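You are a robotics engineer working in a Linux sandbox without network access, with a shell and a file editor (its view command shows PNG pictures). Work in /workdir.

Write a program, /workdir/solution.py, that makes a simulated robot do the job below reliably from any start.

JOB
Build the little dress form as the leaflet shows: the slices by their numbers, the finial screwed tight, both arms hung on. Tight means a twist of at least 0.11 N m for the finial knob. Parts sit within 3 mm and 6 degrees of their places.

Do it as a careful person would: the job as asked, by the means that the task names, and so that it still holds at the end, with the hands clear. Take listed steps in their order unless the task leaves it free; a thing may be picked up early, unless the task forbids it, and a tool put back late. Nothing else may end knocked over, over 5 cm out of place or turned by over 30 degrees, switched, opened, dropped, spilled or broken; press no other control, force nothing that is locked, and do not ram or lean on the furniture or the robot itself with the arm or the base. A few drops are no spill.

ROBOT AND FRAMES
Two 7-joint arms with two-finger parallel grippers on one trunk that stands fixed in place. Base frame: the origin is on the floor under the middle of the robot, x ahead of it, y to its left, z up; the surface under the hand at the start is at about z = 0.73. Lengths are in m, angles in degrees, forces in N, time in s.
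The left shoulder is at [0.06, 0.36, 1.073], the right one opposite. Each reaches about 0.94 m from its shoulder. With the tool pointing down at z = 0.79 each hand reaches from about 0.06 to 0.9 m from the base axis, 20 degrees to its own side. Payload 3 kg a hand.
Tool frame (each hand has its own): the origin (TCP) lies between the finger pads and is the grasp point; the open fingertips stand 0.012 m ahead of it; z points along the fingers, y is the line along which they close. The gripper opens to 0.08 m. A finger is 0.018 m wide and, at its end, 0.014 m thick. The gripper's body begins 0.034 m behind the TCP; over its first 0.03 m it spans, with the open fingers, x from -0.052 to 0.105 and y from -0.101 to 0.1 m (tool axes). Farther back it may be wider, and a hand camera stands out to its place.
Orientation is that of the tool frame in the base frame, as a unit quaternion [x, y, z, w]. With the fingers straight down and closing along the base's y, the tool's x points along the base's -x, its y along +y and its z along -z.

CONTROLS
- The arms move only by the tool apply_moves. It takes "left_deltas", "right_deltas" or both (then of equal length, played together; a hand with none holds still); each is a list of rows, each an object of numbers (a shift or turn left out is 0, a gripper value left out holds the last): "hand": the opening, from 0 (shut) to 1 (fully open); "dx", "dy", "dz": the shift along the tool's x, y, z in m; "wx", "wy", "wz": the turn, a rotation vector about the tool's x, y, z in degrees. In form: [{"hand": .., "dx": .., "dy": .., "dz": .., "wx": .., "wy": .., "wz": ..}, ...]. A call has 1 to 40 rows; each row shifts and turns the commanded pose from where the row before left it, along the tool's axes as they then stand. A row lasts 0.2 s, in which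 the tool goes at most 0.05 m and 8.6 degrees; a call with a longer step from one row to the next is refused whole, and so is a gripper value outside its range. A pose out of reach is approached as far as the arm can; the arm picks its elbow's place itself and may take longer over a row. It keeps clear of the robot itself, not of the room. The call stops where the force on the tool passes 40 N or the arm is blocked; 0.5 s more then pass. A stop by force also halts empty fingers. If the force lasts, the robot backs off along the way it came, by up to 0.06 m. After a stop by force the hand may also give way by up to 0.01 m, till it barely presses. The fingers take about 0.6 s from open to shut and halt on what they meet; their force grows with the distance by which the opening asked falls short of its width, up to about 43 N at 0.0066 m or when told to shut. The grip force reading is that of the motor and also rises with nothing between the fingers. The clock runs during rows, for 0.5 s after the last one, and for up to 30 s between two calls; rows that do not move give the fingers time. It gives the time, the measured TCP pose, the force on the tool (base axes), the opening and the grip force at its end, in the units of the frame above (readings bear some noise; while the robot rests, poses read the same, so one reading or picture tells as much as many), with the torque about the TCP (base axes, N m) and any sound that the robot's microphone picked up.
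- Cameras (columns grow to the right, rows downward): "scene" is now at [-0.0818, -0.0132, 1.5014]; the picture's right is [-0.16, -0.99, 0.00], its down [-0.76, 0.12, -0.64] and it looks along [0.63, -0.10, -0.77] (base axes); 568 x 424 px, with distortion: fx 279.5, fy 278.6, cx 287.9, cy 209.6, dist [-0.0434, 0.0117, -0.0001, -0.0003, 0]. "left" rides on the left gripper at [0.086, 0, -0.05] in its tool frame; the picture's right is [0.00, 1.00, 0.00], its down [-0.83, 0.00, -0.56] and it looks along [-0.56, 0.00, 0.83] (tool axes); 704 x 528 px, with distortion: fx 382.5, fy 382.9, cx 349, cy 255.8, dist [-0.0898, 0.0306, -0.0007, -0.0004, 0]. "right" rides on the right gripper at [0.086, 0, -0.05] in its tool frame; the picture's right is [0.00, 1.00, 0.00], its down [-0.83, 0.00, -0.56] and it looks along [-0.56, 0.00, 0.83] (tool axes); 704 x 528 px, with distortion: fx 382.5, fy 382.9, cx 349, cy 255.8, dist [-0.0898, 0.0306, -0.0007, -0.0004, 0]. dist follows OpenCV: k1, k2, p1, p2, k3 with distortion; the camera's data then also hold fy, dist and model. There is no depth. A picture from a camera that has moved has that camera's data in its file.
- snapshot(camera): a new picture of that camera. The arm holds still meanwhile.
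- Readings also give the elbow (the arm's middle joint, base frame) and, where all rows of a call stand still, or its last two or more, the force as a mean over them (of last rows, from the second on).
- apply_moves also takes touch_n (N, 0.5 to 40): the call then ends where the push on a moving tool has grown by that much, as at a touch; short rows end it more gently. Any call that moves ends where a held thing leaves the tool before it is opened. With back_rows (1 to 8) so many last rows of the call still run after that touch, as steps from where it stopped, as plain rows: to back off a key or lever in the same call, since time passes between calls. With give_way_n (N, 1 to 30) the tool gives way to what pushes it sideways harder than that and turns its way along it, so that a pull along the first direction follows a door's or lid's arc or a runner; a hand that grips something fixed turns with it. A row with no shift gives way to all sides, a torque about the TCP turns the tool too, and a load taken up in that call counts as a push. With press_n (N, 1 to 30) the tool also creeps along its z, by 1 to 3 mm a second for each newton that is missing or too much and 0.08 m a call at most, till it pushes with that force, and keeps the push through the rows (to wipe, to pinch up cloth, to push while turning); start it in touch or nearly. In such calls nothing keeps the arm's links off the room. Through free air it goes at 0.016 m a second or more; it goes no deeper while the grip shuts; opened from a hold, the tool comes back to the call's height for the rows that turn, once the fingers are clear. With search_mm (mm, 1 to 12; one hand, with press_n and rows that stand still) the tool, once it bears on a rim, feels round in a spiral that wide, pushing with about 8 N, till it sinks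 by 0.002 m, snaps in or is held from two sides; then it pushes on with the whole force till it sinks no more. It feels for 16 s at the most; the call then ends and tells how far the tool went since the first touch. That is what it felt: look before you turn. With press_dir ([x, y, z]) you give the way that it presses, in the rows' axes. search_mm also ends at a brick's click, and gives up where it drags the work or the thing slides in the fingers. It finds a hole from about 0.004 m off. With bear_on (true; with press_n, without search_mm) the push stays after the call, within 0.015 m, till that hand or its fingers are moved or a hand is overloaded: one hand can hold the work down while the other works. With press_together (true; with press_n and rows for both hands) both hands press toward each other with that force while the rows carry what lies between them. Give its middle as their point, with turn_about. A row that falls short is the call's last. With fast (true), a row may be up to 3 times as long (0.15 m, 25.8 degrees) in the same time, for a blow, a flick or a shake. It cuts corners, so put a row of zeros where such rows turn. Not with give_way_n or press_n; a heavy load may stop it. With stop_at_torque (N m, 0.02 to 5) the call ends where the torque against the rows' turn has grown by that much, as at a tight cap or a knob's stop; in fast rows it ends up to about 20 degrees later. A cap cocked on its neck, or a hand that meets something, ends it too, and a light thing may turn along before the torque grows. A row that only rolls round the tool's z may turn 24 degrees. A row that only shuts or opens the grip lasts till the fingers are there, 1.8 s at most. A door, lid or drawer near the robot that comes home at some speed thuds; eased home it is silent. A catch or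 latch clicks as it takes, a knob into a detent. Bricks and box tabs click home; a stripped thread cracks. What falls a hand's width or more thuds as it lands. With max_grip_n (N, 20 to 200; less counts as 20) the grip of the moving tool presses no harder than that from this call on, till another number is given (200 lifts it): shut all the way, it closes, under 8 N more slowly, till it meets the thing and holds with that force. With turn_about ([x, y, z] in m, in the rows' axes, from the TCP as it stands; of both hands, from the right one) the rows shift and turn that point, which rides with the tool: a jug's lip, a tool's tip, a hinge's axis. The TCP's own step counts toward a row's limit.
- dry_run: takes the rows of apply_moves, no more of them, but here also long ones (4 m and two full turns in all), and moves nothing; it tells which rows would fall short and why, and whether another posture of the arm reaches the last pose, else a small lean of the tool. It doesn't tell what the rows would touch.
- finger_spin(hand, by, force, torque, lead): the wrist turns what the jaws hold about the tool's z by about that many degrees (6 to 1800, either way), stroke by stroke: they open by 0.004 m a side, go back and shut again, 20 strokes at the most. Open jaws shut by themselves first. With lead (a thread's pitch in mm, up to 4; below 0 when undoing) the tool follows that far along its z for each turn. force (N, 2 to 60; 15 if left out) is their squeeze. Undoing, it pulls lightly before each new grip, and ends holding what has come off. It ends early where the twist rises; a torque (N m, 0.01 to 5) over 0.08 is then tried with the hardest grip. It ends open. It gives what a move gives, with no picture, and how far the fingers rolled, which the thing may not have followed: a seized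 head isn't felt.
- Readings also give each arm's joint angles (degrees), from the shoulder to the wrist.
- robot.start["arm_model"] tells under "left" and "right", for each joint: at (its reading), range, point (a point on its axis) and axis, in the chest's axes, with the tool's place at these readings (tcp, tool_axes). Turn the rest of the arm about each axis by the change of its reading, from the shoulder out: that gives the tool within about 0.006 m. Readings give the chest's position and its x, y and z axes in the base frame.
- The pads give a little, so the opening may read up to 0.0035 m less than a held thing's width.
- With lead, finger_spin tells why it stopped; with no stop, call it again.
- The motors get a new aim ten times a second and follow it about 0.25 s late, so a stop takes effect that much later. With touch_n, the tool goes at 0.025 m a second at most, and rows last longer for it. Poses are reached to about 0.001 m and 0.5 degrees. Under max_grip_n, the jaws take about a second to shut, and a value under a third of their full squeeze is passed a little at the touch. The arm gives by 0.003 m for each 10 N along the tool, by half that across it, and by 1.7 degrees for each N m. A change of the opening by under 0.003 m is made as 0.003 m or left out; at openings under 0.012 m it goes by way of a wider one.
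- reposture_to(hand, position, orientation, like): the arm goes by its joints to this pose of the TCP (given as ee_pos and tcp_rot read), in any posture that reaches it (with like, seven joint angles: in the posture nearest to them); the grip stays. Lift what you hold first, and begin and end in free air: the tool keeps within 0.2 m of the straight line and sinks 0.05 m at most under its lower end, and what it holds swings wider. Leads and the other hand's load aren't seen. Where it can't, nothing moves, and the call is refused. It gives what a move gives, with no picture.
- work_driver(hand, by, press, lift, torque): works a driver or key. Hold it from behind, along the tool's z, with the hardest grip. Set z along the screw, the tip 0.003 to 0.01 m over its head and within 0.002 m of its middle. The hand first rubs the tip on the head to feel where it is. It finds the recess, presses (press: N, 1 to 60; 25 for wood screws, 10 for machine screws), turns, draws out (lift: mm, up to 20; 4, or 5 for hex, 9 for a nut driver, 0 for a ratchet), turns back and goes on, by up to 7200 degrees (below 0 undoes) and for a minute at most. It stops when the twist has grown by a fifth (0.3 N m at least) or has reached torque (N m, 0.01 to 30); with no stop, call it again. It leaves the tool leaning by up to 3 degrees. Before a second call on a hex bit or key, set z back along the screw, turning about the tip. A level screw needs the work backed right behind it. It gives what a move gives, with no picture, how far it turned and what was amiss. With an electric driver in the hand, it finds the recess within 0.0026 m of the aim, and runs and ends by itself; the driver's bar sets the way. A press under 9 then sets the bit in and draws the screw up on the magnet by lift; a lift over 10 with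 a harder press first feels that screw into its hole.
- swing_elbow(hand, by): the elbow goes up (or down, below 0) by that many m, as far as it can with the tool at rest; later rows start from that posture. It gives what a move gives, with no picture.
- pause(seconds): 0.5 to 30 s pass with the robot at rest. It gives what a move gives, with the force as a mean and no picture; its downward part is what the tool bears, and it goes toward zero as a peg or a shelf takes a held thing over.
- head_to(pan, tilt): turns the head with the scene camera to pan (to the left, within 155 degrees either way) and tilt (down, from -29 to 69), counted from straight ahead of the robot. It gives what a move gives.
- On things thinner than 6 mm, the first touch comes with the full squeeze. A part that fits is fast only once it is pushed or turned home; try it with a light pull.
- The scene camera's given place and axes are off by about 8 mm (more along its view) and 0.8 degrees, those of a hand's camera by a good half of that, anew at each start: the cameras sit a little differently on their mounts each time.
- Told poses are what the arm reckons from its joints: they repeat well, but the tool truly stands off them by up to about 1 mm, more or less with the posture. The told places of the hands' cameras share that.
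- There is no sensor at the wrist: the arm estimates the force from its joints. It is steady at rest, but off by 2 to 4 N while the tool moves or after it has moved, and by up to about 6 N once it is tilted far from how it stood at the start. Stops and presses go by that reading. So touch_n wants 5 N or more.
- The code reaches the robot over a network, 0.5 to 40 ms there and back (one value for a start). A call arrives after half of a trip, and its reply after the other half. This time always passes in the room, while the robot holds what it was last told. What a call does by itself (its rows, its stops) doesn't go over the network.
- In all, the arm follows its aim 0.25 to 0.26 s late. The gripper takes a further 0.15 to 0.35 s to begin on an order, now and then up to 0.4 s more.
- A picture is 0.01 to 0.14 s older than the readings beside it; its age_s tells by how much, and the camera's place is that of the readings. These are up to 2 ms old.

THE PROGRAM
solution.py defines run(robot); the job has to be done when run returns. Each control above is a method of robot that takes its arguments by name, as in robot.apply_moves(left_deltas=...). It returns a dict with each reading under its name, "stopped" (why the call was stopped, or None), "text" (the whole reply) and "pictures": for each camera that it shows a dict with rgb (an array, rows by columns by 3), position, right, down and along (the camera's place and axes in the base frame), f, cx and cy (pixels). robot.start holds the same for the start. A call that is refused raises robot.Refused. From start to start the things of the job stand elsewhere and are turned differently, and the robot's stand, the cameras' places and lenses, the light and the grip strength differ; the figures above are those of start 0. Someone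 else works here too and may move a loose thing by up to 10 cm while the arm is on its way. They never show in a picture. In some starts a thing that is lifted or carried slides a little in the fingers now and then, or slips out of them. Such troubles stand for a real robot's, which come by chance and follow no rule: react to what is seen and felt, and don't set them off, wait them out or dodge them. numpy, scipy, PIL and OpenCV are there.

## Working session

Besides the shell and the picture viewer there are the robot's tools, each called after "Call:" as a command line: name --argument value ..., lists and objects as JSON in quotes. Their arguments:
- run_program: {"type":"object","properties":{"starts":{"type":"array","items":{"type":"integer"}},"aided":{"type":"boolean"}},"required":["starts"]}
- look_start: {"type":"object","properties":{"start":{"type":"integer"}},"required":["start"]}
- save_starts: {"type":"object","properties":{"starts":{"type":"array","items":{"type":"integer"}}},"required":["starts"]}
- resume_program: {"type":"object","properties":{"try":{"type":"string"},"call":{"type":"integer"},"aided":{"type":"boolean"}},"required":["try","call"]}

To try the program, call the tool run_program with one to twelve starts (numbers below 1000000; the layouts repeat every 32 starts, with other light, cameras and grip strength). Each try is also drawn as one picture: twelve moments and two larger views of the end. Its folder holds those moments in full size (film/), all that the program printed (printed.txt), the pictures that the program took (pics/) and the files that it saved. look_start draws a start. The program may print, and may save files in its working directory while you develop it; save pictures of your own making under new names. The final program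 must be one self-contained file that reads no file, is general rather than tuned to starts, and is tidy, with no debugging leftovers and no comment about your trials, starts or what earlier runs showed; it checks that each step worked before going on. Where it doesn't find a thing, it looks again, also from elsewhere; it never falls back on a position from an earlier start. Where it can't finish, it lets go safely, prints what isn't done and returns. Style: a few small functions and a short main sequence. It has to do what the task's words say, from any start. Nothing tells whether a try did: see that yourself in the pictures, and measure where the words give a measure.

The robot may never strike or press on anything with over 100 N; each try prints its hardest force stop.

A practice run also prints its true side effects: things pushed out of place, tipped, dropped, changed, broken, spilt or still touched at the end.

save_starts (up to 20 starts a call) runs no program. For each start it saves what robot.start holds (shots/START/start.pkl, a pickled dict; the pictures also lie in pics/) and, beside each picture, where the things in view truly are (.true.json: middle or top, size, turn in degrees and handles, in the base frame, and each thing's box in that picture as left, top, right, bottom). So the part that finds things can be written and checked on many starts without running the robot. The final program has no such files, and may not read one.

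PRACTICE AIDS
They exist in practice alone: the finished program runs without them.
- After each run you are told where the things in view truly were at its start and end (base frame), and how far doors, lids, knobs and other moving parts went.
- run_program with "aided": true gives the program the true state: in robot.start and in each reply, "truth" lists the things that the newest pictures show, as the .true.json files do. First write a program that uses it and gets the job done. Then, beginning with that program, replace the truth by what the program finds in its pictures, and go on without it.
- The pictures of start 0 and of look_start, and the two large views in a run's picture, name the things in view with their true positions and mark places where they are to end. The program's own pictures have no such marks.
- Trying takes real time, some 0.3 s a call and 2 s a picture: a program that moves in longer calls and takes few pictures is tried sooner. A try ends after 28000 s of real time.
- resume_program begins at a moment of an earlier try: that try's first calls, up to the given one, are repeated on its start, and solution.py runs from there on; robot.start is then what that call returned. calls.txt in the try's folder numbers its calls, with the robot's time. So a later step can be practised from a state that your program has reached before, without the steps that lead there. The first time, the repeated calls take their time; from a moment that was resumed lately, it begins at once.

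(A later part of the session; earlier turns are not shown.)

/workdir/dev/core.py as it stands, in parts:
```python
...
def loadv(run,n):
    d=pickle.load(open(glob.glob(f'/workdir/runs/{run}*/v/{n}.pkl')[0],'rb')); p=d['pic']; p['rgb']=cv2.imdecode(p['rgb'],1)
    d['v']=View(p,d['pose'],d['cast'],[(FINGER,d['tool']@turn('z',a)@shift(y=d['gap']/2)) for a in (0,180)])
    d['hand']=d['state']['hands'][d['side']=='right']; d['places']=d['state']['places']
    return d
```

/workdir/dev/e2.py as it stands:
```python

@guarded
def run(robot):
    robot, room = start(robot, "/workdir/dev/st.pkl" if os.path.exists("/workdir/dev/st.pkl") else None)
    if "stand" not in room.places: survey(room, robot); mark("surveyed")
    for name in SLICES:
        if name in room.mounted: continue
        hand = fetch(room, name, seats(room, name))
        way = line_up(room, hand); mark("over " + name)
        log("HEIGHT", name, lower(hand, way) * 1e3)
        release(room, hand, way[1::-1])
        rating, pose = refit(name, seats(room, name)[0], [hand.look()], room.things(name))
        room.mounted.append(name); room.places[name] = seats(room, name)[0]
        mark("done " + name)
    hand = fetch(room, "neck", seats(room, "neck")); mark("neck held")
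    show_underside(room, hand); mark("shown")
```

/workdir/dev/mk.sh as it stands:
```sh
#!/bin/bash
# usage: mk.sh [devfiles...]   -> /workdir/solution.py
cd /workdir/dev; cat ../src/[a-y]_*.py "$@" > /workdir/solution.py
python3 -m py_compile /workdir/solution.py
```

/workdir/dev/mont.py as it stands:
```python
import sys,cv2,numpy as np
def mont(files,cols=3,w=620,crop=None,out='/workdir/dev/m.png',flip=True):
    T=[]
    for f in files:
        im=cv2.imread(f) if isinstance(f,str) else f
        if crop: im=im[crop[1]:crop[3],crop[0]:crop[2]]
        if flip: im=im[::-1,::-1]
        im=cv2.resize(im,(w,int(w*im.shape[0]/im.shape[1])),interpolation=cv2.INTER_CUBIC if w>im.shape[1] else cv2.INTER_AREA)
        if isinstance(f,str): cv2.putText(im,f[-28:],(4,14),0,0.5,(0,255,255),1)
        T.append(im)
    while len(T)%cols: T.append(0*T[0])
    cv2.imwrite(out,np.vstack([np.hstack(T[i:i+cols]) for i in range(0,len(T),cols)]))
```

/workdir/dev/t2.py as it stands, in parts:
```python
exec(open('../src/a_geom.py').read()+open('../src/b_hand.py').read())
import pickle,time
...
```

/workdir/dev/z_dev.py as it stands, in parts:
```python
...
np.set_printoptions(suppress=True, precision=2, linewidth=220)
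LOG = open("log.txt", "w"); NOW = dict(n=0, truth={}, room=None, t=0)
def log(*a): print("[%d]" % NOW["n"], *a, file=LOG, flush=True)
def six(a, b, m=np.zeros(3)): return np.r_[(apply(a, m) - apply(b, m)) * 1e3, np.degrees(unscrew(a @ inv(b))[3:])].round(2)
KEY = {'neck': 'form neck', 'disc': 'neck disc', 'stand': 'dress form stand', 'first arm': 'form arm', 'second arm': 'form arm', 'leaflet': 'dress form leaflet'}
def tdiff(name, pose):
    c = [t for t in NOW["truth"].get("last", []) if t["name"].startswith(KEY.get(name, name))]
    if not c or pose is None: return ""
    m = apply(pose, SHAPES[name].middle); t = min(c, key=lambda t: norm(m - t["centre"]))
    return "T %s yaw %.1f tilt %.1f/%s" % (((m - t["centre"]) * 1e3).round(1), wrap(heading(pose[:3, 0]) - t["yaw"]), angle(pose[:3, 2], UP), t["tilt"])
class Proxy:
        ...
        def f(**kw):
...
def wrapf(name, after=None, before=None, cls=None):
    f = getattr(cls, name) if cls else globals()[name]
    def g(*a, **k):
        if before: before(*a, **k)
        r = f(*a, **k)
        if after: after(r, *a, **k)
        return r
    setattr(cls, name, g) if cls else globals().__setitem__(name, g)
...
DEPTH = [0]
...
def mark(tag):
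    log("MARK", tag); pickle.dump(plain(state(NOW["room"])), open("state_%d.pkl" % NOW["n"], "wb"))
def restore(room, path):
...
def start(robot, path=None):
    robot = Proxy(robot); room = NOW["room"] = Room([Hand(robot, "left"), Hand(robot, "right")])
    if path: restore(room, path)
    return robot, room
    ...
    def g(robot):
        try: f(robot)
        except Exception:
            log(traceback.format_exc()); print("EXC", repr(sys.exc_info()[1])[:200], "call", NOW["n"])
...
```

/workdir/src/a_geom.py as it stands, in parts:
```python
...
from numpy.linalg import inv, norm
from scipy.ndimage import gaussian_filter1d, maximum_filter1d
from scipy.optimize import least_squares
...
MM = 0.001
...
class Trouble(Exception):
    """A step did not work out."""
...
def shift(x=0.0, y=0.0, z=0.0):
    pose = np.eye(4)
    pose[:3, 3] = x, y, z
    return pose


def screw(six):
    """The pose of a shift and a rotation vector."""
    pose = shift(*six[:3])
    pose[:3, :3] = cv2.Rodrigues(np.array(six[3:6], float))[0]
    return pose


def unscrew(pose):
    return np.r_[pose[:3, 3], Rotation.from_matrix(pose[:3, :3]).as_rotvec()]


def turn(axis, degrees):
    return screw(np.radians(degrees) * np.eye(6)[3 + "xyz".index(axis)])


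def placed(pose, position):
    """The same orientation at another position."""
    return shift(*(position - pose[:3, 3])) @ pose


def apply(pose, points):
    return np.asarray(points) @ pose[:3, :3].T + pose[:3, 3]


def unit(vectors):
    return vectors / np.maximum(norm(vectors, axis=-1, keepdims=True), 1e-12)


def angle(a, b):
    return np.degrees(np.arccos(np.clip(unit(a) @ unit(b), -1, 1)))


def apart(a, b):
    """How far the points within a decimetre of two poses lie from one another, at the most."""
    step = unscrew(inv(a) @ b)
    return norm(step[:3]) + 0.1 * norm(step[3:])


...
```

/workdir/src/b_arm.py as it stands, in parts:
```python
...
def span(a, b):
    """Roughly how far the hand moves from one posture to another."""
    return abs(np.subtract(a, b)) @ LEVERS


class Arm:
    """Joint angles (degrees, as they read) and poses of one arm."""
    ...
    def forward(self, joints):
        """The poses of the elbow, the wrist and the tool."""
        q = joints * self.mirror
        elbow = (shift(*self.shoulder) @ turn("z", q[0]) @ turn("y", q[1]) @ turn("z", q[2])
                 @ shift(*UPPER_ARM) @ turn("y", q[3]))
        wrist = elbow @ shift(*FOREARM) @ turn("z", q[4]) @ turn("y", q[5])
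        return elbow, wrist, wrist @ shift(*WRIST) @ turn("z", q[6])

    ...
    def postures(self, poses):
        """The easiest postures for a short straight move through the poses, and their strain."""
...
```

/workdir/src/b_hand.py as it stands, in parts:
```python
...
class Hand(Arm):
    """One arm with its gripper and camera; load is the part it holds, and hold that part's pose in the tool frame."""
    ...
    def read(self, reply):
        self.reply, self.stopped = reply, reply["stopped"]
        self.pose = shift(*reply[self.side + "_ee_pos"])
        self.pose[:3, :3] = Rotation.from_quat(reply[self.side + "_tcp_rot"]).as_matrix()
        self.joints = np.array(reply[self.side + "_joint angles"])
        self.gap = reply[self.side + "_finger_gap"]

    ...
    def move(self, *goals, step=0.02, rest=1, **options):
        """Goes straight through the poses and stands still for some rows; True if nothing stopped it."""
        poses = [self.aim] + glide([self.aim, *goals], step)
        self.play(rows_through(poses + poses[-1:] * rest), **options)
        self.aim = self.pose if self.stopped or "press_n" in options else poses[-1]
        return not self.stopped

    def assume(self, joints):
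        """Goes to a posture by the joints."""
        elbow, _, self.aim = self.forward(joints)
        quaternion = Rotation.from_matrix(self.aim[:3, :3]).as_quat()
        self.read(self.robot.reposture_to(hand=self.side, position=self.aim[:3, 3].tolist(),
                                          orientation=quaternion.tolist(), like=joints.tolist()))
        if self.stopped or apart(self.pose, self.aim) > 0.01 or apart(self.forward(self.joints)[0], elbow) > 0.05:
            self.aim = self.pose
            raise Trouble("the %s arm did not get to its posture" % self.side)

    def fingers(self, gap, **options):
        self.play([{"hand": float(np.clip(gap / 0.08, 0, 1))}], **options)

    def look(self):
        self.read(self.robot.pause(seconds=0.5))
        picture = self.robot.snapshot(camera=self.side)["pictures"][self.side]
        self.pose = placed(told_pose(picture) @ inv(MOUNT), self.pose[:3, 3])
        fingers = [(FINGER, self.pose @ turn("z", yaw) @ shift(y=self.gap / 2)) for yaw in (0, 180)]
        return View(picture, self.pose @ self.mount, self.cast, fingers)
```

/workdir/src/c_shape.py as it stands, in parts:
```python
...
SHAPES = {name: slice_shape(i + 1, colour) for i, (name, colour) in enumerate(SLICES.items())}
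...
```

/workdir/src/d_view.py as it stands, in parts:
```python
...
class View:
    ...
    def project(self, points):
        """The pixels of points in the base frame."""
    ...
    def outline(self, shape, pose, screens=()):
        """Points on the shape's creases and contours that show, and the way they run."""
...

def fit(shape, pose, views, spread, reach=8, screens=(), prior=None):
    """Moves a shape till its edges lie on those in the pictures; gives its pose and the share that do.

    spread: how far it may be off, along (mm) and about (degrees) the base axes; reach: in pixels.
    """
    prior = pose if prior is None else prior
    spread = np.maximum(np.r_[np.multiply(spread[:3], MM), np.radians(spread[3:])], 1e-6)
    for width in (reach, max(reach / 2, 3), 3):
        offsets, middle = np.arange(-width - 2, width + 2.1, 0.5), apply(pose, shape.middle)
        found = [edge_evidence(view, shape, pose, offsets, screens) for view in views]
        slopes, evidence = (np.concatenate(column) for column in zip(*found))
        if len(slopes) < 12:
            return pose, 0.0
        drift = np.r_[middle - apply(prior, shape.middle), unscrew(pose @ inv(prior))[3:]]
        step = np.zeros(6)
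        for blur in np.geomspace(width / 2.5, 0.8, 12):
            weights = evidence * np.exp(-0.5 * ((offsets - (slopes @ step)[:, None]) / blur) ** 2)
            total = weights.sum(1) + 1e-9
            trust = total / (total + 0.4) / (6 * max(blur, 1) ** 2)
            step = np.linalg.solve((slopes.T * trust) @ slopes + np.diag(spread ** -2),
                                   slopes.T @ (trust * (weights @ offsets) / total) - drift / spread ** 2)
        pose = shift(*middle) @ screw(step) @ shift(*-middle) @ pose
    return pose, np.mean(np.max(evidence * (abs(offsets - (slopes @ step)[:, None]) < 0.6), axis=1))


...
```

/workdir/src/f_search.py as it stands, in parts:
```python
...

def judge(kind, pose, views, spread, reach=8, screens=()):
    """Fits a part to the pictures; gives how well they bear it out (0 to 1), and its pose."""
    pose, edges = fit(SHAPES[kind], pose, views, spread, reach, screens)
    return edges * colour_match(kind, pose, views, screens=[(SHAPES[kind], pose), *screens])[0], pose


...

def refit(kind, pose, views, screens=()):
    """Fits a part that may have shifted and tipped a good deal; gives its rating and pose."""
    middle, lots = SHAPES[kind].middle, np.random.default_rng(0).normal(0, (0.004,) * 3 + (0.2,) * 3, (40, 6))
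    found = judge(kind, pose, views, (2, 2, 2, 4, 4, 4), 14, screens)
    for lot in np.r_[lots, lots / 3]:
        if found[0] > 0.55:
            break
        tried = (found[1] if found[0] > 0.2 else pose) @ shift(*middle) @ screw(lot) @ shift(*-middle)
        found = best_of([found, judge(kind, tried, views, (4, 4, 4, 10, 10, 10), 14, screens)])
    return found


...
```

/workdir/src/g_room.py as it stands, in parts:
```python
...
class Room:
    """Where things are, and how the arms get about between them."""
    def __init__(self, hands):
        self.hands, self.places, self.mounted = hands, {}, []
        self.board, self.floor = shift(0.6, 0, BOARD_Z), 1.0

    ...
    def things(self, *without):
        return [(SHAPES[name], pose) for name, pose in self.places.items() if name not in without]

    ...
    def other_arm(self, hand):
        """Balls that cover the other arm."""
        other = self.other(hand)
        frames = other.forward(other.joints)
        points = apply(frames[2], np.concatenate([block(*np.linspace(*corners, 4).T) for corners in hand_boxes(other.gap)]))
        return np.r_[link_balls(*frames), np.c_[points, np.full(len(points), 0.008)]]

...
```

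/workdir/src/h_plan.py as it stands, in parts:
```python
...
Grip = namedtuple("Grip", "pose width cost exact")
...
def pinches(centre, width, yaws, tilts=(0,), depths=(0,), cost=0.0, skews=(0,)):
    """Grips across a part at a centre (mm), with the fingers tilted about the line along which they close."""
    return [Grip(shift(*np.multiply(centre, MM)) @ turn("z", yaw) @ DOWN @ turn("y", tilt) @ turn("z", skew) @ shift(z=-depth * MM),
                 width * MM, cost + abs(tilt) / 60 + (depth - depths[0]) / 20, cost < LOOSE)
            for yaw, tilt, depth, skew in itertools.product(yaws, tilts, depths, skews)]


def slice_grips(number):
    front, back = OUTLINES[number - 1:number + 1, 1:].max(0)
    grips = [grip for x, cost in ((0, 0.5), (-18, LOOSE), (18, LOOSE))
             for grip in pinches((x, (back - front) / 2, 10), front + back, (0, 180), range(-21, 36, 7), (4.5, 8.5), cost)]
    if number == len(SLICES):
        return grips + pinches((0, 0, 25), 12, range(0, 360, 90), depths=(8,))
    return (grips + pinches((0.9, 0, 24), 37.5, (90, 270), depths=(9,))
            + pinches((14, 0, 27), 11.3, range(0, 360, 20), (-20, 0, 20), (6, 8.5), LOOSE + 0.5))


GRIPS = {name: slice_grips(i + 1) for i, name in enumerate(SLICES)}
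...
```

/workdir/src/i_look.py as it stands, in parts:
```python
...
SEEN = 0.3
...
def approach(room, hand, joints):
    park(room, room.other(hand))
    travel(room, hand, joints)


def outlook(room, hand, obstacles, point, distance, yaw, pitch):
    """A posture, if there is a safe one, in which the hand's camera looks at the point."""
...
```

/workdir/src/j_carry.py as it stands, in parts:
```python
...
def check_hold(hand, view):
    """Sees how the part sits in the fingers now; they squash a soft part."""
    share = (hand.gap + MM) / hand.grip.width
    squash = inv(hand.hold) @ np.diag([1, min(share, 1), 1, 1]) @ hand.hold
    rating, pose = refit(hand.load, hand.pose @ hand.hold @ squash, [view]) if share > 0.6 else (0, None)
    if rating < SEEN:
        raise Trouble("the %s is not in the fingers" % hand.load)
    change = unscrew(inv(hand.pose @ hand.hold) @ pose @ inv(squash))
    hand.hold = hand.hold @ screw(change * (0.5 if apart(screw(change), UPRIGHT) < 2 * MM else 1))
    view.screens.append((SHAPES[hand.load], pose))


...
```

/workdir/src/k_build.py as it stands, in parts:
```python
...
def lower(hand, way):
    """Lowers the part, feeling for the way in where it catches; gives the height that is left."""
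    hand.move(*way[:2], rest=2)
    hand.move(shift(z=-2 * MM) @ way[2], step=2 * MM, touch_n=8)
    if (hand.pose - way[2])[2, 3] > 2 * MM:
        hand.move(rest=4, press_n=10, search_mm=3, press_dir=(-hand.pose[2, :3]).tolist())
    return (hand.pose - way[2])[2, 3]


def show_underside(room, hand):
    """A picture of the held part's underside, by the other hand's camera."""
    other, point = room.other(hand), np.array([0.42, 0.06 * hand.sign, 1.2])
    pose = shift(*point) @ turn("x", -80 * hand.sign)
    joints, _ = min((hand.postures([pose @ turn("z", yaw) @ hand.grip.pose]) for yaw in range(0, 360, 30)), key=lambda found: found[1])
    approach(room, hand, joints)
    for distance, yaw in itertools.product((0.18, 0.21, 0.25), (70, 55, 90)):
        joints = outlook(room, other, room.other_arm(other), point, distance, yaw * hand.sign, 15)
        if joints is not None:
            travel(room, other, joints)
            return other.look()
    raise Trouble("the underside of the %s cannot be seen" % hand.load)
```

```bash
cd /workdir; cat > dev/ed.py <<'EOF'
def sub(p,a,b):
    p='/workdir/'+p; s=open(p).read(); assert s.count(a)==1,(p,a,s.count(a)); open(p,'w').write(s.replace(a,b))
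def between(p,a,b,new):
    p='/workdir/'+p; s=open(p).read(); i=s.index(a); j=s.index(b,i+1) if b else len(s); open(p,'w').write(s[:i]+new+s[j:])
EOF
cd dev; python3 - <<'EOF'
from ed import *
between('src/d_view.py','def fit(',None,'''def fit(shape, pose, views, spread, reach=8, screens=(), squeeze=np.zeros(3)):
    """Moves a shape till its edges lie on those in the pictures; gives its pose and the share that do.

    spread: how far it may be off, along (mm) and about (degrees) the base axes; reach: in pixels;
    squeeze: the line along which the shape may be narrower or wider.
    """
    spread, drift = np.r_[np.multiply(spread[:3], MM), np.radians(spread[3:]), 0.03], np.zeros(7)
    for width in (reach, max(reach / 2, 3), 3):
        offsets, middle = np.arange(-width - 2, width + 2.1, 0.5), apply(pose, shape.middle)
        found = [edge_evidence(view, shape, pose, offsets, screens) for view in views]
        points, across, evidence = (np.concatenate(column) for column in zip(*found))
        if len(points) < 12:
            return pose, 0.0
        slopes = np.c_[across, np.cross(points - middle, across), (across @ squeeze) * ((points - middle) @ squeeze)]
        step = np.zeros(7)
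        for blur in np.geomspace(width / 2.5, 0.8, 12):
            weights = evidence * np.exp(-0.5 * ((offsets - (slopes @ step)[:, None]) / blur) ** 2)
            total = weights.sum(1) + 1e-9
            trust = total / (total + 0.4) / (6 * max(blur, 1) ** 2)
            step = np.linalg.solve((slopes.T * trust) @ slopes + np.diag(spread ** -2),
                                   slopes.T @ (trust * (weights @ offsets) / total) - drift / spread ** 2)
        pose, drift = shift(*middle) @ screw(step) @ stretch(squeeze, 1 + step[6]) @ shift(*-middle) @ pose, drift + step
    return pose, np.mean(np.max(evidence * (abs(offsets - (slopes @ step)[:, None]) < 0.6), axis=1))


def edge_evidence(view, shape, pose, offsets, screens):
    """The shape's edge points, how a shift moves each across its edge in the picture, and where edges are seen."""
    points, ways = view.outline(shape, pose, screens)
    points, ways = apply(pose, points), ways @ pose[:3, :3].T
    pixels = view.project(points)
    motion = (view.project(points[:, None] + 1e-5 * np.eye(3)) - pixels[:, None]) / 1e-5
    normals = unit(np.einsum("ni,nij->nj", ways, motion))[:, ::-1] * (1, -1)
    contrast = view.contrast(pixels, normals, offsets)
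    crest = maximum_filter1d(contrast, 7, axis=1) + 1e-6
    return points, np.einsum("nij,nj->ni", motion, normals), (contrast / crest) ** 4 * crest ** 2 / (crest ** 2 + 0.05 ** 2)
''')
sub('src/a_geom.py','def placed(','''def stretch(axis, factor):
    return np.eye(4) + (factor - 1) * np.outer(np.r_[axis, 0], np.r_[axis, 0])


def unstretched(pose, middle):
    """The rigid pose that is nearest to a stretched one around a point."""
    rigid = np.eye(4)
    rigid[:3, :3] = polar(pose[:3, :3])[0]
    return placed(rigid, apply(pose, middle)) @ shift(*-middle)


def placed(''')
sub('src/a_geom.py','from scipy.ndimage','from scipy.linalg import polar\nfrom scipy.ndimage')
sub('src/f_search.py','''reach=8, screens=()):
    """Fits a part to the pictures; gives how well they bear it out (0 to 1), and its pose."""
    pose, edges = fit(SHAPES[kind], pose, views, spread, reach, screens)''','''reach=8, screens=(), **options):
    """Fits a part to the pictures; gives how well they bear it out (0 to 1), and its pose."""
    pose, edges = fit(SHAPES[kind], pose, views, spread, reach, screens, **options)''')
sub('src/f_search.py','def refit(kind, pose, views, screens=()):','def refit(kind, pose, views, **options):')
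sub('src/f_search.py','(2, 2, 2, 4, 4, 4), 14, screens)','(2, 2, 2, 4, 4, 4), 14, **options)')
sub('src/f_search.py','(4, 4, 4, 10, 10, 10), 14, screens)','(4, 4, 4, 10, 10, 10), 14, **options)')
sub('src/f_search.py','if found[0] > 0.55:','if found[0] > 0.45:')
between('src/j_carry.py','    share = (hand.gap','    hand.hold = hand.hold @','''    share, squeeze = (hand.gap + MM) / hand.grip.width, hand.pose[:3, 1]
    squashed = hand.pose @ stretch((0, 1, 0), min(share, 1)) @ hand.hold
    rating, pose = refit(hand.load, squashed, [view], squeeze=squeeze) if share > 0.6 else (0, None)
    if rating < SEEN:
        raise Trouble("the %s is not in the fingers" % hand.load)
    change = unscrew(inv(hand.pose @ hand.hold) @ unstretched(pose, SHAPES[hand.load].middle))
''')
sub('src/h_plan.py','''        return grips + pinches((0, 0, 25), 12, range(0, 360, 90), depths=(8,))''','''        return grips + pinches((0, 0, 25), 12, (0, 180), depths=(8,)) + pinches((0, 0, 25), 12, (90, 270), depths=(8,), cost=0.4)''')
sub('src/k_build.py','''    approach(room, hand, joints)
    for distance''','''    approach(room, hand, joints[0])
    for distance''')
sub('dev/e2.py','''        log("HEIGHT", name, lower(hand, way) * 1e3)
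''','''        hand.move(*way[:2], rest=2)
        hand.move(shift(z=7 * MM) @ way[2], step=2 * MM, touch_n=6, rest=2); h1 = (hand.pose - way[2])[2, 3] * 1e3
        hand.fingers(hand.grip.width + 2 * MM)
        hand.move(shift(z=-3 * MM) @ way[2], step=2 * MM, touch_n=7); log("HEIGHT", name, h1, (hand.pose - way[2])[2, 3] * 1e3)
''')
sub('dev/e2.py','[hand.look()], room.things(name))','[hand.look()], screens=room.things(name))')
sub('dev/z_dev.py','''    log("MARK", tag)''','''    log("MARK", tag, "real %.0f" % (time.time() - T0))''')
sub('dev/z_dev.py','''LOG = open''','''T0 = time.time(); LOG = open''')
sub('dev/z_dev.py','''def six(a, b, m=np.zeros(3)): return np.r_''','''def six(a, b, m=np.zeros(3)): a, b = unstretched(a, m), unstretched(b, m); return np.r_''')
EOF
cat >> z_dev.py <<'EOF'
wrapf("refit", lambda r, kind, pose, *a, **k: (DEPTH.__setitem__(0, DEPTH[0] - 1), log("  refit", kind, "%.2f" % r[0], "s %.3f" % np.linalg.det(r[1]), six(r[1], pose, SHAPES[kind].middle), tdiff(kind, r[1]))), _s)
EOF
cat > t21.py <<'EOF'
from core import *
class H: pass
for run,n in [('014',n) for n in (53,84,115,145,175,205,233,257)]+[('015',n) for n in (57,166,239,243,265)]:
    d=loadv(run,n); v=d['v']; h=d['hand']; g=Grip(*h['grip']); name=h['load']; T=d['tool']
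    t=time.time(); r,p=refit(name,T@stretch((0,1,0),(d['gap']+MM)/g.width)@inv(g.pose),[v],squeeze=T[:3,1])
    print(n,name,'gap %.1f'%(d['gap']*1e3),'s %.3f'%np.linalg.det(p),'r %.2f'%r,unscrew(inv(T)@unstretched(p,SHAPES[name].middle)@g.pose)*[1e3,1e3,1e3,57.3,57.3,57.3],'%.1fs'%(time.time()-t))
EOF
python3 t21.py; ./mk.sh z_dev.py e2.py
```

```text
53 hem gap 33.1 s 0.911 r 0.75 [-0.2   0.2   0.15  0.03  0.01  0.02] 0.1s
84 hip gap 32.9 s 0.900 r 0.56 [-0.05  0.2  -0.22  0.06 -0.31 -0.14] 0.1s
115 belly gap 32.4 s 0.887 r 0.72 [-0.07  0.45  0.07  0.25  0.08  0.44] 0.1s
145 waist gap 32.9 s 0.905 r 0.69 [ 0.43  0.21 -0.14 -0.2   0.19 -0.27] 0.1s
175 midriff gap 32.6 s 0.882 r 0.45 [ 0.01  0.88 -0.65  0.21  0.9  -2.42] 3.7s
205 rib gap 32.6 s 0.897 r 0.60 [-0.07  0.22 -0.32 -0.05  0.56  0.02] 0.1s
233 bust gap 32.6 s 0.888 r 0.66 [-0.4   0.38 -0.43  0.28  0.17 -0.16] 0.1s
257 shoulder gap 9.6 s 0.877 r 0.45 [ 0.17  0.11  0.26  0.07 -0.05 -0.2 ] 2.8s
57 hem gap 33.1 s 0.906 r 0.68 [-0.02  0.17 -0.19 -0.1   0.37  0.39] 0.1s
166 midriff gap 32.6 s 0.892 r 0.45 [-0.13  0.15 -0.16 -0.29  0.81 -0.25] 2.1s
239 shoulder gap 9.8 s 0.881 r 0.41 [ 0.06  0.22  0.6   0.15  0.09 -0.03] 3.5s
243 shoulder gap 9.8 s 0.882 r 0.53 [-0.05  0.24  0.7   0.15  0.18 -0.08] 0.2s
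265 neck gap 26.4 s 0.914 r 0.70 [-0.13  0.19 -0.16 -0.13  0.22 -0.25] 0.1s
```

Call:
resume_program --try "014_start0" --call 42 --aided true

```text
start 0: the program ran to its end; ended at 388 s after 223 calls; force stops 0; side effects: df neck is still touched; picture: runs/016_start0/film.png
truly, at the start (base frame, m): dress form stand middle [0.596, -0.096, 0.78], turned 40.0 degrees; hem slice middle [0.623, -0.276, 0.753], turned -39.0 degrees; hip slice middle [0.463, 0.282, 0.753], turned 21.0 degrees; belly slice middle [0.55, -0.446, 0.753], turned 95.0 degrees; waist slice middle [0.712, 0.051, 0.753], turned 111.0 degrees; midriff slice middle [0.505, -0.322, 0.753], turned -78.0 degrees; rib slice middle [0.697, 0.18, 0.753], turned 104.0 degrees; bust slice middle [0.554, 0.1, 0.753], turned 158.0 degrees; shoulder slice middle [0.434, -0.504, 0.754], turned 157.0 degrees; form neck middle [0.442, -0.236, 0.759], turned 100.0 degrees; neck disc middle [0.46, -0.11, 0.749], turned -90.0 degrees; form arm middle [0.675, -0.515, 0.797], turned -90.0 degrees; form arm middle [0.675, -0.415, 0.797], turned 90.0 degrees; finial knob middle [0.382, -0.011, 0.741], turned -176.0 degrees; dress form leaflet middle [0.895, -0.084, 0.863], turned -88.0 degrees; green work board middle [0.575, -0.11, 0.782], turned -90.0 degrees
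truly, at the end (base frame, m): dress form stand middle [0.596, -0.096, 0.78], turned 40.0 degrees; hem slice middle [0.595, -0.095, 0.828], turned 41.0 degrees; hip slice middle [0.595, -0.095, 0.848], turned 41.0 degrees; belly slice middle [0.595, -0.095, 0.868], turned 41.0 degrees; waist slice middle [0.597, -0.097, 0.888], turned 40.0 degrees; midriff slice middle [0.598, -0.098, 0.907], turned 40.0 degrees; rib slice middle [0.598, -0.098, 0.927], turned 40.0 degrees; bust slice middle [0.599, -0.098, 0.947], turned 38.0 degrees; shoulder slice middle [0.596, -0.096, 0.968], turned 39.0 degrees; form neck middle [0.468, 0.042, 1.404], turned 132.0 degrees; neck disc middle [0.46, -0.11, 0.749], turned -90.0 degrees; form arm middle [0.675, -0.514, 0.797], turned -90.0 degrees; form arm middle [0.675, -0.415, 0.797], turned 90.0 degrees; finial knob middle [0.382, -0.011, 0.741], turned -176.0 degrees
EXC Trouble('the left arm did not get to its posture') call 265
```

```bash
cd /workdir; L=runs/016_start0/log.txt; grep "HEIGHT\|MARK\|refit" $L | cut -c1-150;  grep -A12 "neck held" $L | cut -c1-400
```

```text
[53]   refit hem 0.73 s 0.910 [-0.22 -0.41  0.21  0.04 -0.13 -0.06] T [ 0.6  0.5 -0.1] yaw 0.0 tilt 0.3/0
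[57]   refit hem 0.67 s 0.907 [ 0.25 -0.21  0.17 -0.12 -0.06 -0.07] T [-0.1 -0.2 -0.3] yaw 0.1 tilt 0.7/0
[57] MARK over hem real 19
[61] HEIGHT hem 7.203413237952372 -1.3965867620475692
[66]   refit hem 0.79 s 1.000 [-0.49  0.49 -0.62 -0.43 -0.34  0.32] T [-0.2  0.4 -0.5] yaw -0.3 tilt 0.5/0
[66] MARK done hem real 34
[77]   refit hip 0.63 s 0.904 [-0.43 -0.22  0.77  0.18 -0.06 -0.34] T [-0.3  0.4 -0.7] yaw -0.4 tilt 0.4/0
[80]   refit hip 0.54 s 0.900 [-0.09 -0.33  0.52  0.02  0.02 -0.2 ] T [ 0.3 -0.3 -0.8] yaw -0.2 tilt 0.3/1
[80] MARK over hip real 49
[84] HEIGHT hip 7.931470018071929 -1.668529981928124
[89]   refit hip 0.70 s 1.000 [-0.33 -0.6  -0.06 -0.59 -0.52 -0.12] T [-0.4 -0.4 -0.4] yaw -0.3 tilt 0.8/0
[89] MARK done hip real 65
[101]   refit belly 0.78 s 0.888 [ 0.18 -0.14  0.42 -0.13 -0.13 -0.75] T [-0.2  0.4 -0.6] yaw -1.1 tilt 0.4/0
[105]   refit belly 0.73 s 0.887 [ 0.01 -0.15  0.17 -0.08 -0.   -0.31] T [ 0.9  0.1 -0.7] yaw -0.8 tilt 0.3/0
[105] MARK over belly real 83
[109] HEIGHT belly 8.069818094845417 -1.6301819051546262
[114]   refit belly 0.66 s 1.000 [0.   0.14 0.35 0.5  0.17 0.52] T [ 0.3 -0.3 -0.1] yaw 0.2 tilt 0.5/0
[114] MARK done belly real 101
[128]   refit waist 0.64 s 0.907 [-0.26  0.37  0.18  0.14  0.17  0.3 ] T [-1.2  0.5 -0.5] yaw 0.3 tilt 0.5/0
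[132]   refit waist 0.66 s 0.907 [0.01 0.21 0.2  0.05 0.13 0.03] T [-0.8  0.5 -0.2] yaw -0.3 tilt 0.1/0
[132] MARK over waist real 123
[136] HEIGHT waist 7.756134660854785 -1.3438653391452116
[141]   refit waist 0.59 s 1.000 [-0.24  0.02  0.13  0.04  0.13  0.14] T [ 0.   0.6 -0.3] yaw 0.0 tilt 0.1/0
[141] MARK done waist real 142
[155]   refit midriff 0.65 s 0.902 [ 0.12  0.04  0.48 -0.11 -0.25  0.29] T [ 0.5  0.7 -0.2] yaw 0.2 tilt 0.8/0
[159]   refit midriff 0.41 s 0.891 [ 0.37 -0.49  0.85 -1.06 -0.55 -0.98] T [ 0.7 -0.7 -0.3] yaw -0.1 tilt 1.1/1
[159] MARK over midriff real 165
[163] HEIGHT midriff 7.8213679035274986 -1.6786320964725654
[168]   refit midriff 0.50 s 1.000 [ 0.03 -0.04 -0.13 -0.12  0.01 -0.26] T [-0.3 -0.6 -0.6] yaw -0.2 tilt 0.1/0
[168] MARK done midriff real 187
[182]   refit rib 0.64 s 0.910 [ 0.32  0.42 -0.07  0.36 -0.53 -0.14] T [ 0.3  1.2 -0.6] yaw -0.4 tilt 0.7/0
[186]   refit rib 0.57 s 0.896 [-0.41  0.5   0.72  0.62  0.69  0.01] T [-0.7  1.   0.3] yaw 0.1 tilt 0.8/0
[186] MARK over rib real 209
[190] HEIGHT rib 8.048762278297538 -1.3512377217025362
[195]   refit rib 0.60 s 1.000 [-0.37  0.24 -0.02  0.54  0.57 -0.57] T [-0.6  0.8 -0.3] yaw -0.1 tilt 0.8/0
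[195] MARK done rib real 228
[210]   refit bust 0.70 s 0.891 [-0.41 -0.16  0.21  0.06  0.06  0.13] T [-0.7 -0.2 -0.2] yaw -0.3 tilt 0.5/0
[214]   refit bust 0.65 s 0.887 [-0.13  0.24  0.16  0.07  0.19  0.  ] T [ 0.1  0.8 -0.6] yaw -0.1 tilt 0.2/1
[214] MARK over bust real 253
[218] HEIGHT bust 7.404366991868083 -1.9956330081319917
[223]   refit bust 0.68 s 1.000 [ 0.22  0.28 -0.3   0.64  0.41 -1.53] T [-0.4 -0.2  0.2] yaw 0.3 tilt 0.8/0
[223] MARK done bust real 274
[235]   refit shoulder 0.33 s 0.876 [-0.15 -0.3  -0.17  0.27  0.05 -0.68] T [-0.  -1.   0.1] yaw 0.1 tilt 0.3/0
[239]   refit shoulder 0.35 s 0.873 [ 0.04  0.11 -0.18  0.35  0.39  0.84] T [ 0.3  0.7 -0.1] yaw -0.2 tilt 1.1/0
[239] MARK over shoulder real 311
[243] HEIGHT shoulder 7.749190289737196 -1.8508097102628573
[248]   refit shoulder 0.39 s 1.000 [ 1.18  0.45 -0.24  0.07  0.53 -1.71] T [0.3 0.5 0.1] yaw -0.4 tilt 0.5/0
[248] MARK done shoulder real 345
[262]   refit neck 0.71 s 0.912 [ 0.29  0.08  0.01  0.21 -0.11  0.37] T [-0.5  1.3  0.4] yaw -158.1 tilt 0.2/0
[262] MARK neck held real 364
[262] MARK neck held real 364
[265] ASSUME FAIL from [ 75.3  -6.7 -20.8 109.6  12.1  38.9 -17.7] want [102.4 -52.4 -50.6 124.3  24.5  30.7 -33.8] got [ 81.5 -36.3 -41.2 121.2  54.8  43.3 -52.3] stopped None [ 0.13 -0.65 -0.23 -0.15  0.14 -0.01] time: 387.6
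left_ee_pos: [0.4671, 0.0358, 1.4022]
left_tcp_rot: [0.382, 0.663, -0.558, 0.321]
left_ft_force: [2.8, -0.1, -0.5]
left_wrist_torque: [-0.22, -0.14, -0.39]
left_finger_gap: 0.0264
left_grip_force: 26.3
left_joint angles: [81.5, -36.3, -41.2, 121.2, 54.8, 43.3, -52.3]
left_elbow: [0.094, 0.503, 1.365]
right_ee_pos: [0.3804, -0.3799, 1.2499]
right_tcp_rot: [-0.001, 1.0, 0.001, 0.001]
right_ft_force: [2.0, -0.4, 1.2]
```

View /workdir/runs/016_start0/film.png

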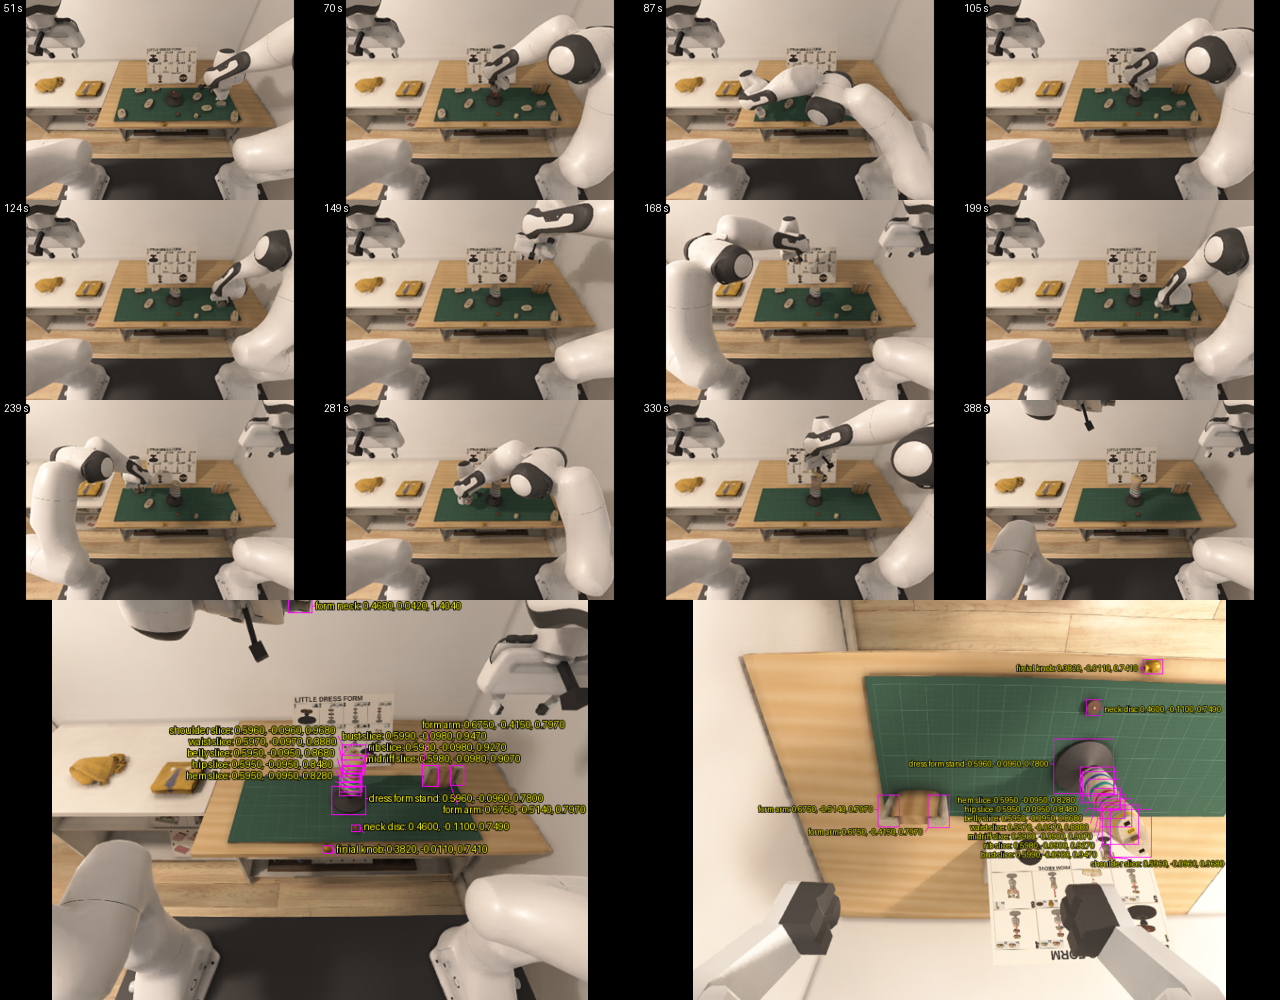

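```bash
cd /workdir/dev; cp ../runs/016_start0/state_262.pkl st.pkl; cat > t23.py <<'EOF'
from core import *
class R: start=None
def mk(side):
    h=Hand.__new__(Hand); Arm.__init__(h,1 if side=='left' else -1); h.side=side; h.gap=.08; h.load=None; h.joints=h.rest; return h
L,Rr=mk('left'),mk('right'); L.gap=.027; room=Room([L,Rr]); room.floor=1.03
g=GRIPS['neck']; g0=[x for x in g if x.cost==0][0]
out=[]
for P in itertools.product((0.35,0.45),(0.0,0.1),(1.15,1.25)):
  for az,el in itertools.product((-45,-70,-95,-120),(-40,-20,0)):
    pose=shift(*P)@turn('z',az)@turn('y',-90-el)
    js=[L.postures([pose@turn('z',y)@g0.pose]) for y in range(0,360,45)]; js=[(st+span(j[0],L.rest),j[0]) for j,st in js if j is not None]
    if not js: continue
    c,q=min(js,key=lambda a:a[0]); L.joints=q; ob=room.other_arm(Rr); n=-pose[:3,2]
    for yaw,pitch in itertools.product((az+180,az+160,az+140),(-10,10,25)):
        look=apply(turn('z',yaw)@turn('y',pitch),(1,0,0))
        if angle(-look,n)>36: continue
        j=outlook(room,Rr,ob,np.array(P),0.19,yaw,pitch)
        if j is not None:
            st=Rr.postures([Rr.forward(j)[2]])[1]; out.append((c+st+span(j,Rr.rest),P,az,el,yaw,pitch,round(angle(-look,n)),q.round(),j.round()))
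out.sort(key=lambda a:a[0])
for o in out[:14]: print('%.2f'%o[0],*o[1:])
EOF
python3 t23.py
```

```text
2.29 (0.35, 0.1, 1.25) -120 -20 60 10 30 [  7. -27.   2. 134.  65. 104. -24.] [ 60. -42.  -3. 140.   0.  36.  -2.]
2.38 (0.35, 0.1, 1.25) -120 -20 40 10 36 [  7. -27.   2. 134.  65. 104. -24.] [ 38. -43.  21. 137.   0.  39.  20.]
2.64 (0.35, 0.1, 1.25) -120 -40 60 -10 30 [ 16. -30.   0. 129.  48.  95. -16.] [ 61. -47.  -4. 159.  -0.   2.  -3.]
2.71 (0.35, 0.1, 1.15) -120 -20 60 10 30 [  2. -23.   7. 143.  64.  98.   9.] [ 60. -41.  -3. 154.   0.  21.  -3.]
2.73 (0.35, 0.1, 1.25) -120 -40 40 -10 35 [ 16. -30.   0. 129.  48.  95. -16.] [ 32. -52.  30. 156.   0.   8.  25.]
2.73 (0.35, 0.1, 1.25) -120 0 60 25 25 [ 14. -23.  -8. 140.  77. 109.  16.] [ 60. -32.  -2. 122.  -0.  59.  -2.]
2.75 (0.35, 0.1, 1.25) -120 0 60 10 10 [ 14. -23.  -8. 140.  77. 109.  16.] [ 60. -42.  -3. 140.   0.  36.  -2.]
2.75 (0.35, 0.1, 1.25) -95 -20 65 10 36 [ 19. -45.  -4. 149.  70.  74. -10.] [ 66. -42.  -9. 139.   0.  37.  -8.]
2.80 (0.35, 0.1, 1.15) -120 -20 40 10 36 [  2. -23.   7. 143.  64.  98.   9.] [ 38. -42.  24. 151.   0.  25.  23.]
2.83 (0.45, 0.0, 1.25) -120 -20 40 10 36 [ 30.  -6. -10. 114.  67.  92. -20.] [ 40. -44.   3. 141.   0.  37.   3.]
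2.84 (0.35, 0.1, 1.25) -120 0 40 10 22 [ 14. -23.  -8. 140.  77. 109.  16.] [ 38. -43.  21. 137.   0.  39.  20.]
2.85 (0.45, 0.1, 1.25) -120 -20 40 10 36 [ 22. -10. -13. 117.  62. 102. -24.] [ 35. -31.  15. 131.  -0.  34.  11.]
2.90 (0.35, 0.1, 1.25) -120 -20 60 -10 10 [  7. -27.   2. 134.  65. 104. -24.] [ 61. -47.  -4. 159.  -0.   2.  -3.]
2.92 (0.35, 0.0, 1.25) -45 -40 135 -10 30 [ 44. -43.   7. 150.   0.  23.   7.] [  12.   -6.    2.  108.   57.  112. -116.]
```

```bash
cd /workdir/dev; tail -5 ../runs/016_start0/calls.txt; python3 - <<'EOF'
from ed import *
sub('src/b_hand.py','elbow, _, self.aim = self.forward(joints)','self.aim = self.forward(joints)[2]')
sub('src/b_hand.py',' or apart(self.forward(self.joints)[0], elbow) > 0.05','')
sub('src/k_build.py','np.array([0.42, 0.06 * hand.sign, 1.2])','np.array([0.35, 0.1 * hand.sign, 1.25])')
sub('src/k_build.py','turn("x", -80 * hand.sign)','turn("z", -120 * hand.sign) @ turn("y", -80)')
sub('src/k_build.py','(70, 55, 90)','(60, 45, 75)')
sub('src/k_build.py','yaw * hand.sign, 15)','yaw * hand.sign, 10)')
EOF
cat > e3.py <<'EOF'

@guarded
def run(robot):
    robot, room = start(robot, "/workdir/dev/st.pkl")
    hand = [h for h in room.hands if h.load][0]
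    show_underside(room, hand); mark("shown")
    other = room.other(hand)
    for gap in (28.5, 0, 29.5, 0):
        hand.fingers(gap * MM); hand.move(rest=3); other.look()
EOF
./mk.sh z_dev.py e3.py
```

```text
261 375.3 s pause
262 375.4 s snapshot
263 383.1 s reposture_to
264 385.9 s reposture_to
265 387.6 s reposture_to
```

Call:
resume_program --try "016_start0" --call 262 --aided true

```text
start 0: the program ran to its end; ended at 400 s after 23 calls; force stops 0; side effects: df neck on the floor; picture: runs/017_start0/film.png
truly, at the start (base frame, m): dress form stand middle [0.596, -0.096, 0.78], turned 40.0 degrees; hem slice middle [0.623, -0.276, 0.753], turned -39.0 degrees; hip slice middle [0.463, 0.282, 0.753], turned 21.0 degrees; belly slice middle [0.55, -0.446, 0.753], turned 95.0 degrees; waist slice middle [0.712, 0.051, 0.753], turned 111.0 degrees; midriff slice middle [0.505, -0.322, 0.753], turned -78.0 degrees; rib slice middle [0.697, 0.18, 0.753], turned 104.0 degrees; bust slice middle [0.554, 0.1, 0.753], turned 158.0 degrees; shoulder slice middle [0.434, -0.504, 0.754], turned 157.0 degrees; form neck middle [0.442, -0.236, 0.759], turned 100.0 degrees; neck disc middle [0.46, -0.11, 0.749], turned -90.0 degrees; form arm middle [0.675, -0.515, 0.797], turned -90.0 degrees; form arm middle [0.675, -0.415, 0.797], turned 90.0 degrees; finial knob middle [0.382, -0.011, 0.741], turned -176.0 degrees; dress form leaflet middle [0.895, -0.084, 0.863], turned -88.0 degrees; green work board middle [0.575, -0.11, 0.782], turned -90.0 degrees
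truly, at the end (base frame, m): dress form stand middle [0.596, -0.096, 0.78], turned 40.0 degrees; hem slice middle [0.595, -0.095, 0.828], turned 41.0 degrees; hip slice middle [0.595, -0.095, 0.848], turned 41.0 degrees; belly slice middle [0.595, -0.095, 0.868], turned 41.0 degrees; waist slice middle [0.597, -0.097, 0.888], turned 40.0 degrees; midriff slice middle [0.598, -0.098, 0.907], turned 40.0 degrees; rib slice middle [0.598, -0.098, 0.927], turned 40.0 degrees; bust slice middle [0.599, -0.098, 0.947], turned 38.0 degrees; shoulder slice middle [0.596, -0.096, 0.968], turned 39.0 degrees; form neck middle [0.427, 0.6, 0.013], turned 169.0 degrees; neck disc middle [0.46, -0.11, 0.749], turned -90.0 degrees; form arm middle [0.675, -0.514, 0.797], turned -90.0 degrees; form arm middle [0.675, -0.415, 0.797], turned 90.0 degrees; finial knob middle [0.382, -0.011, 0.741], turned -176.0 degrees
```

```bash
cd /workdir/dev; cut -c1-200 ../runs/017_start0/log.txt; ls ../runs/017_start0/v; cat > t24.py <<'EOF'
from core import *
fs=sorted(int(f[:-4]) for f in os.listdir(glob.glob(f'/workdir/runs/{sys.argv[1]}*/v')[0]))
if len(sys.argv)>2: fs=list(map(int,sys.argv[2:]))
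ims=[np.ascontiguousarray(loadv(sys.argv[1],n)['v'].rgb[...,::-1]).astype(np.uint8) for n in fs]
mont(ims,2,704,flip=False)
EOF
python3 t24.py 017 $(ls ../runs/017_start0/v | sed 's/.pkl//' | head -4)
```

```text
[265]   travel l [ -2. -25.   7. 136.  73. 110. -58.] dq 0.2 t 381
[267]   travel r [ 60. -40.  -3. 139.   0.  35.  -2.] dq 1.1 t 384
[269] MARK shown real 359
[270]    apply_moves heard: thud, thud
[270]   fingers 28 {} F[ 3.  -0.1  1.3] M[-0.13 -0.1  -0.46] gap 28.1/0
[271]   move l {} err [-0.09 -0.34 -0.93  0.06 -0.11  0.1 ] F[2.8 0.1 1.4] M[-0.12 -0.11 -0.44] gap 28.1/0
[274]   fingers 0 {} F[2.9 0.1 1.4] M[-0.12 -0.12 -0.44] gap 0.0/0
[275]   move l {} err [-0.09 -0.34 -0.93  0.06 -0.11  0.1 ] F[2.9 0.1 1.4] M[-0.13 -0.12 -0.43] gap 0.0/0
[278]   fingers 30 {} F[ 3.1 -0.1  1.5] M[-0.11 -0.11 -0.46] gap 29.0/0
[279]   move l {} err [-0.09 -0.34 -0.93  0.06 -0.11  0.1 ] F[2.9 0.  1.5] M[-0.1  -0.12 -0.43] gap 29.0/0
[282]   fingers 0 {} F[ 2.9 -0.1  1.4] M[-0.14 -0.11 -0.45] gap 0.0/33
[283]   move l {} err [-0.09 -0.34 -0.93  0.06 -0.11  0.1 ] F[3.2 0.1 1.3] M[-0.13 -0.11 -0.46] gap 0.0/33
269.pkl
273.pkl
277.pkl
281.pkl
285.pkl
```

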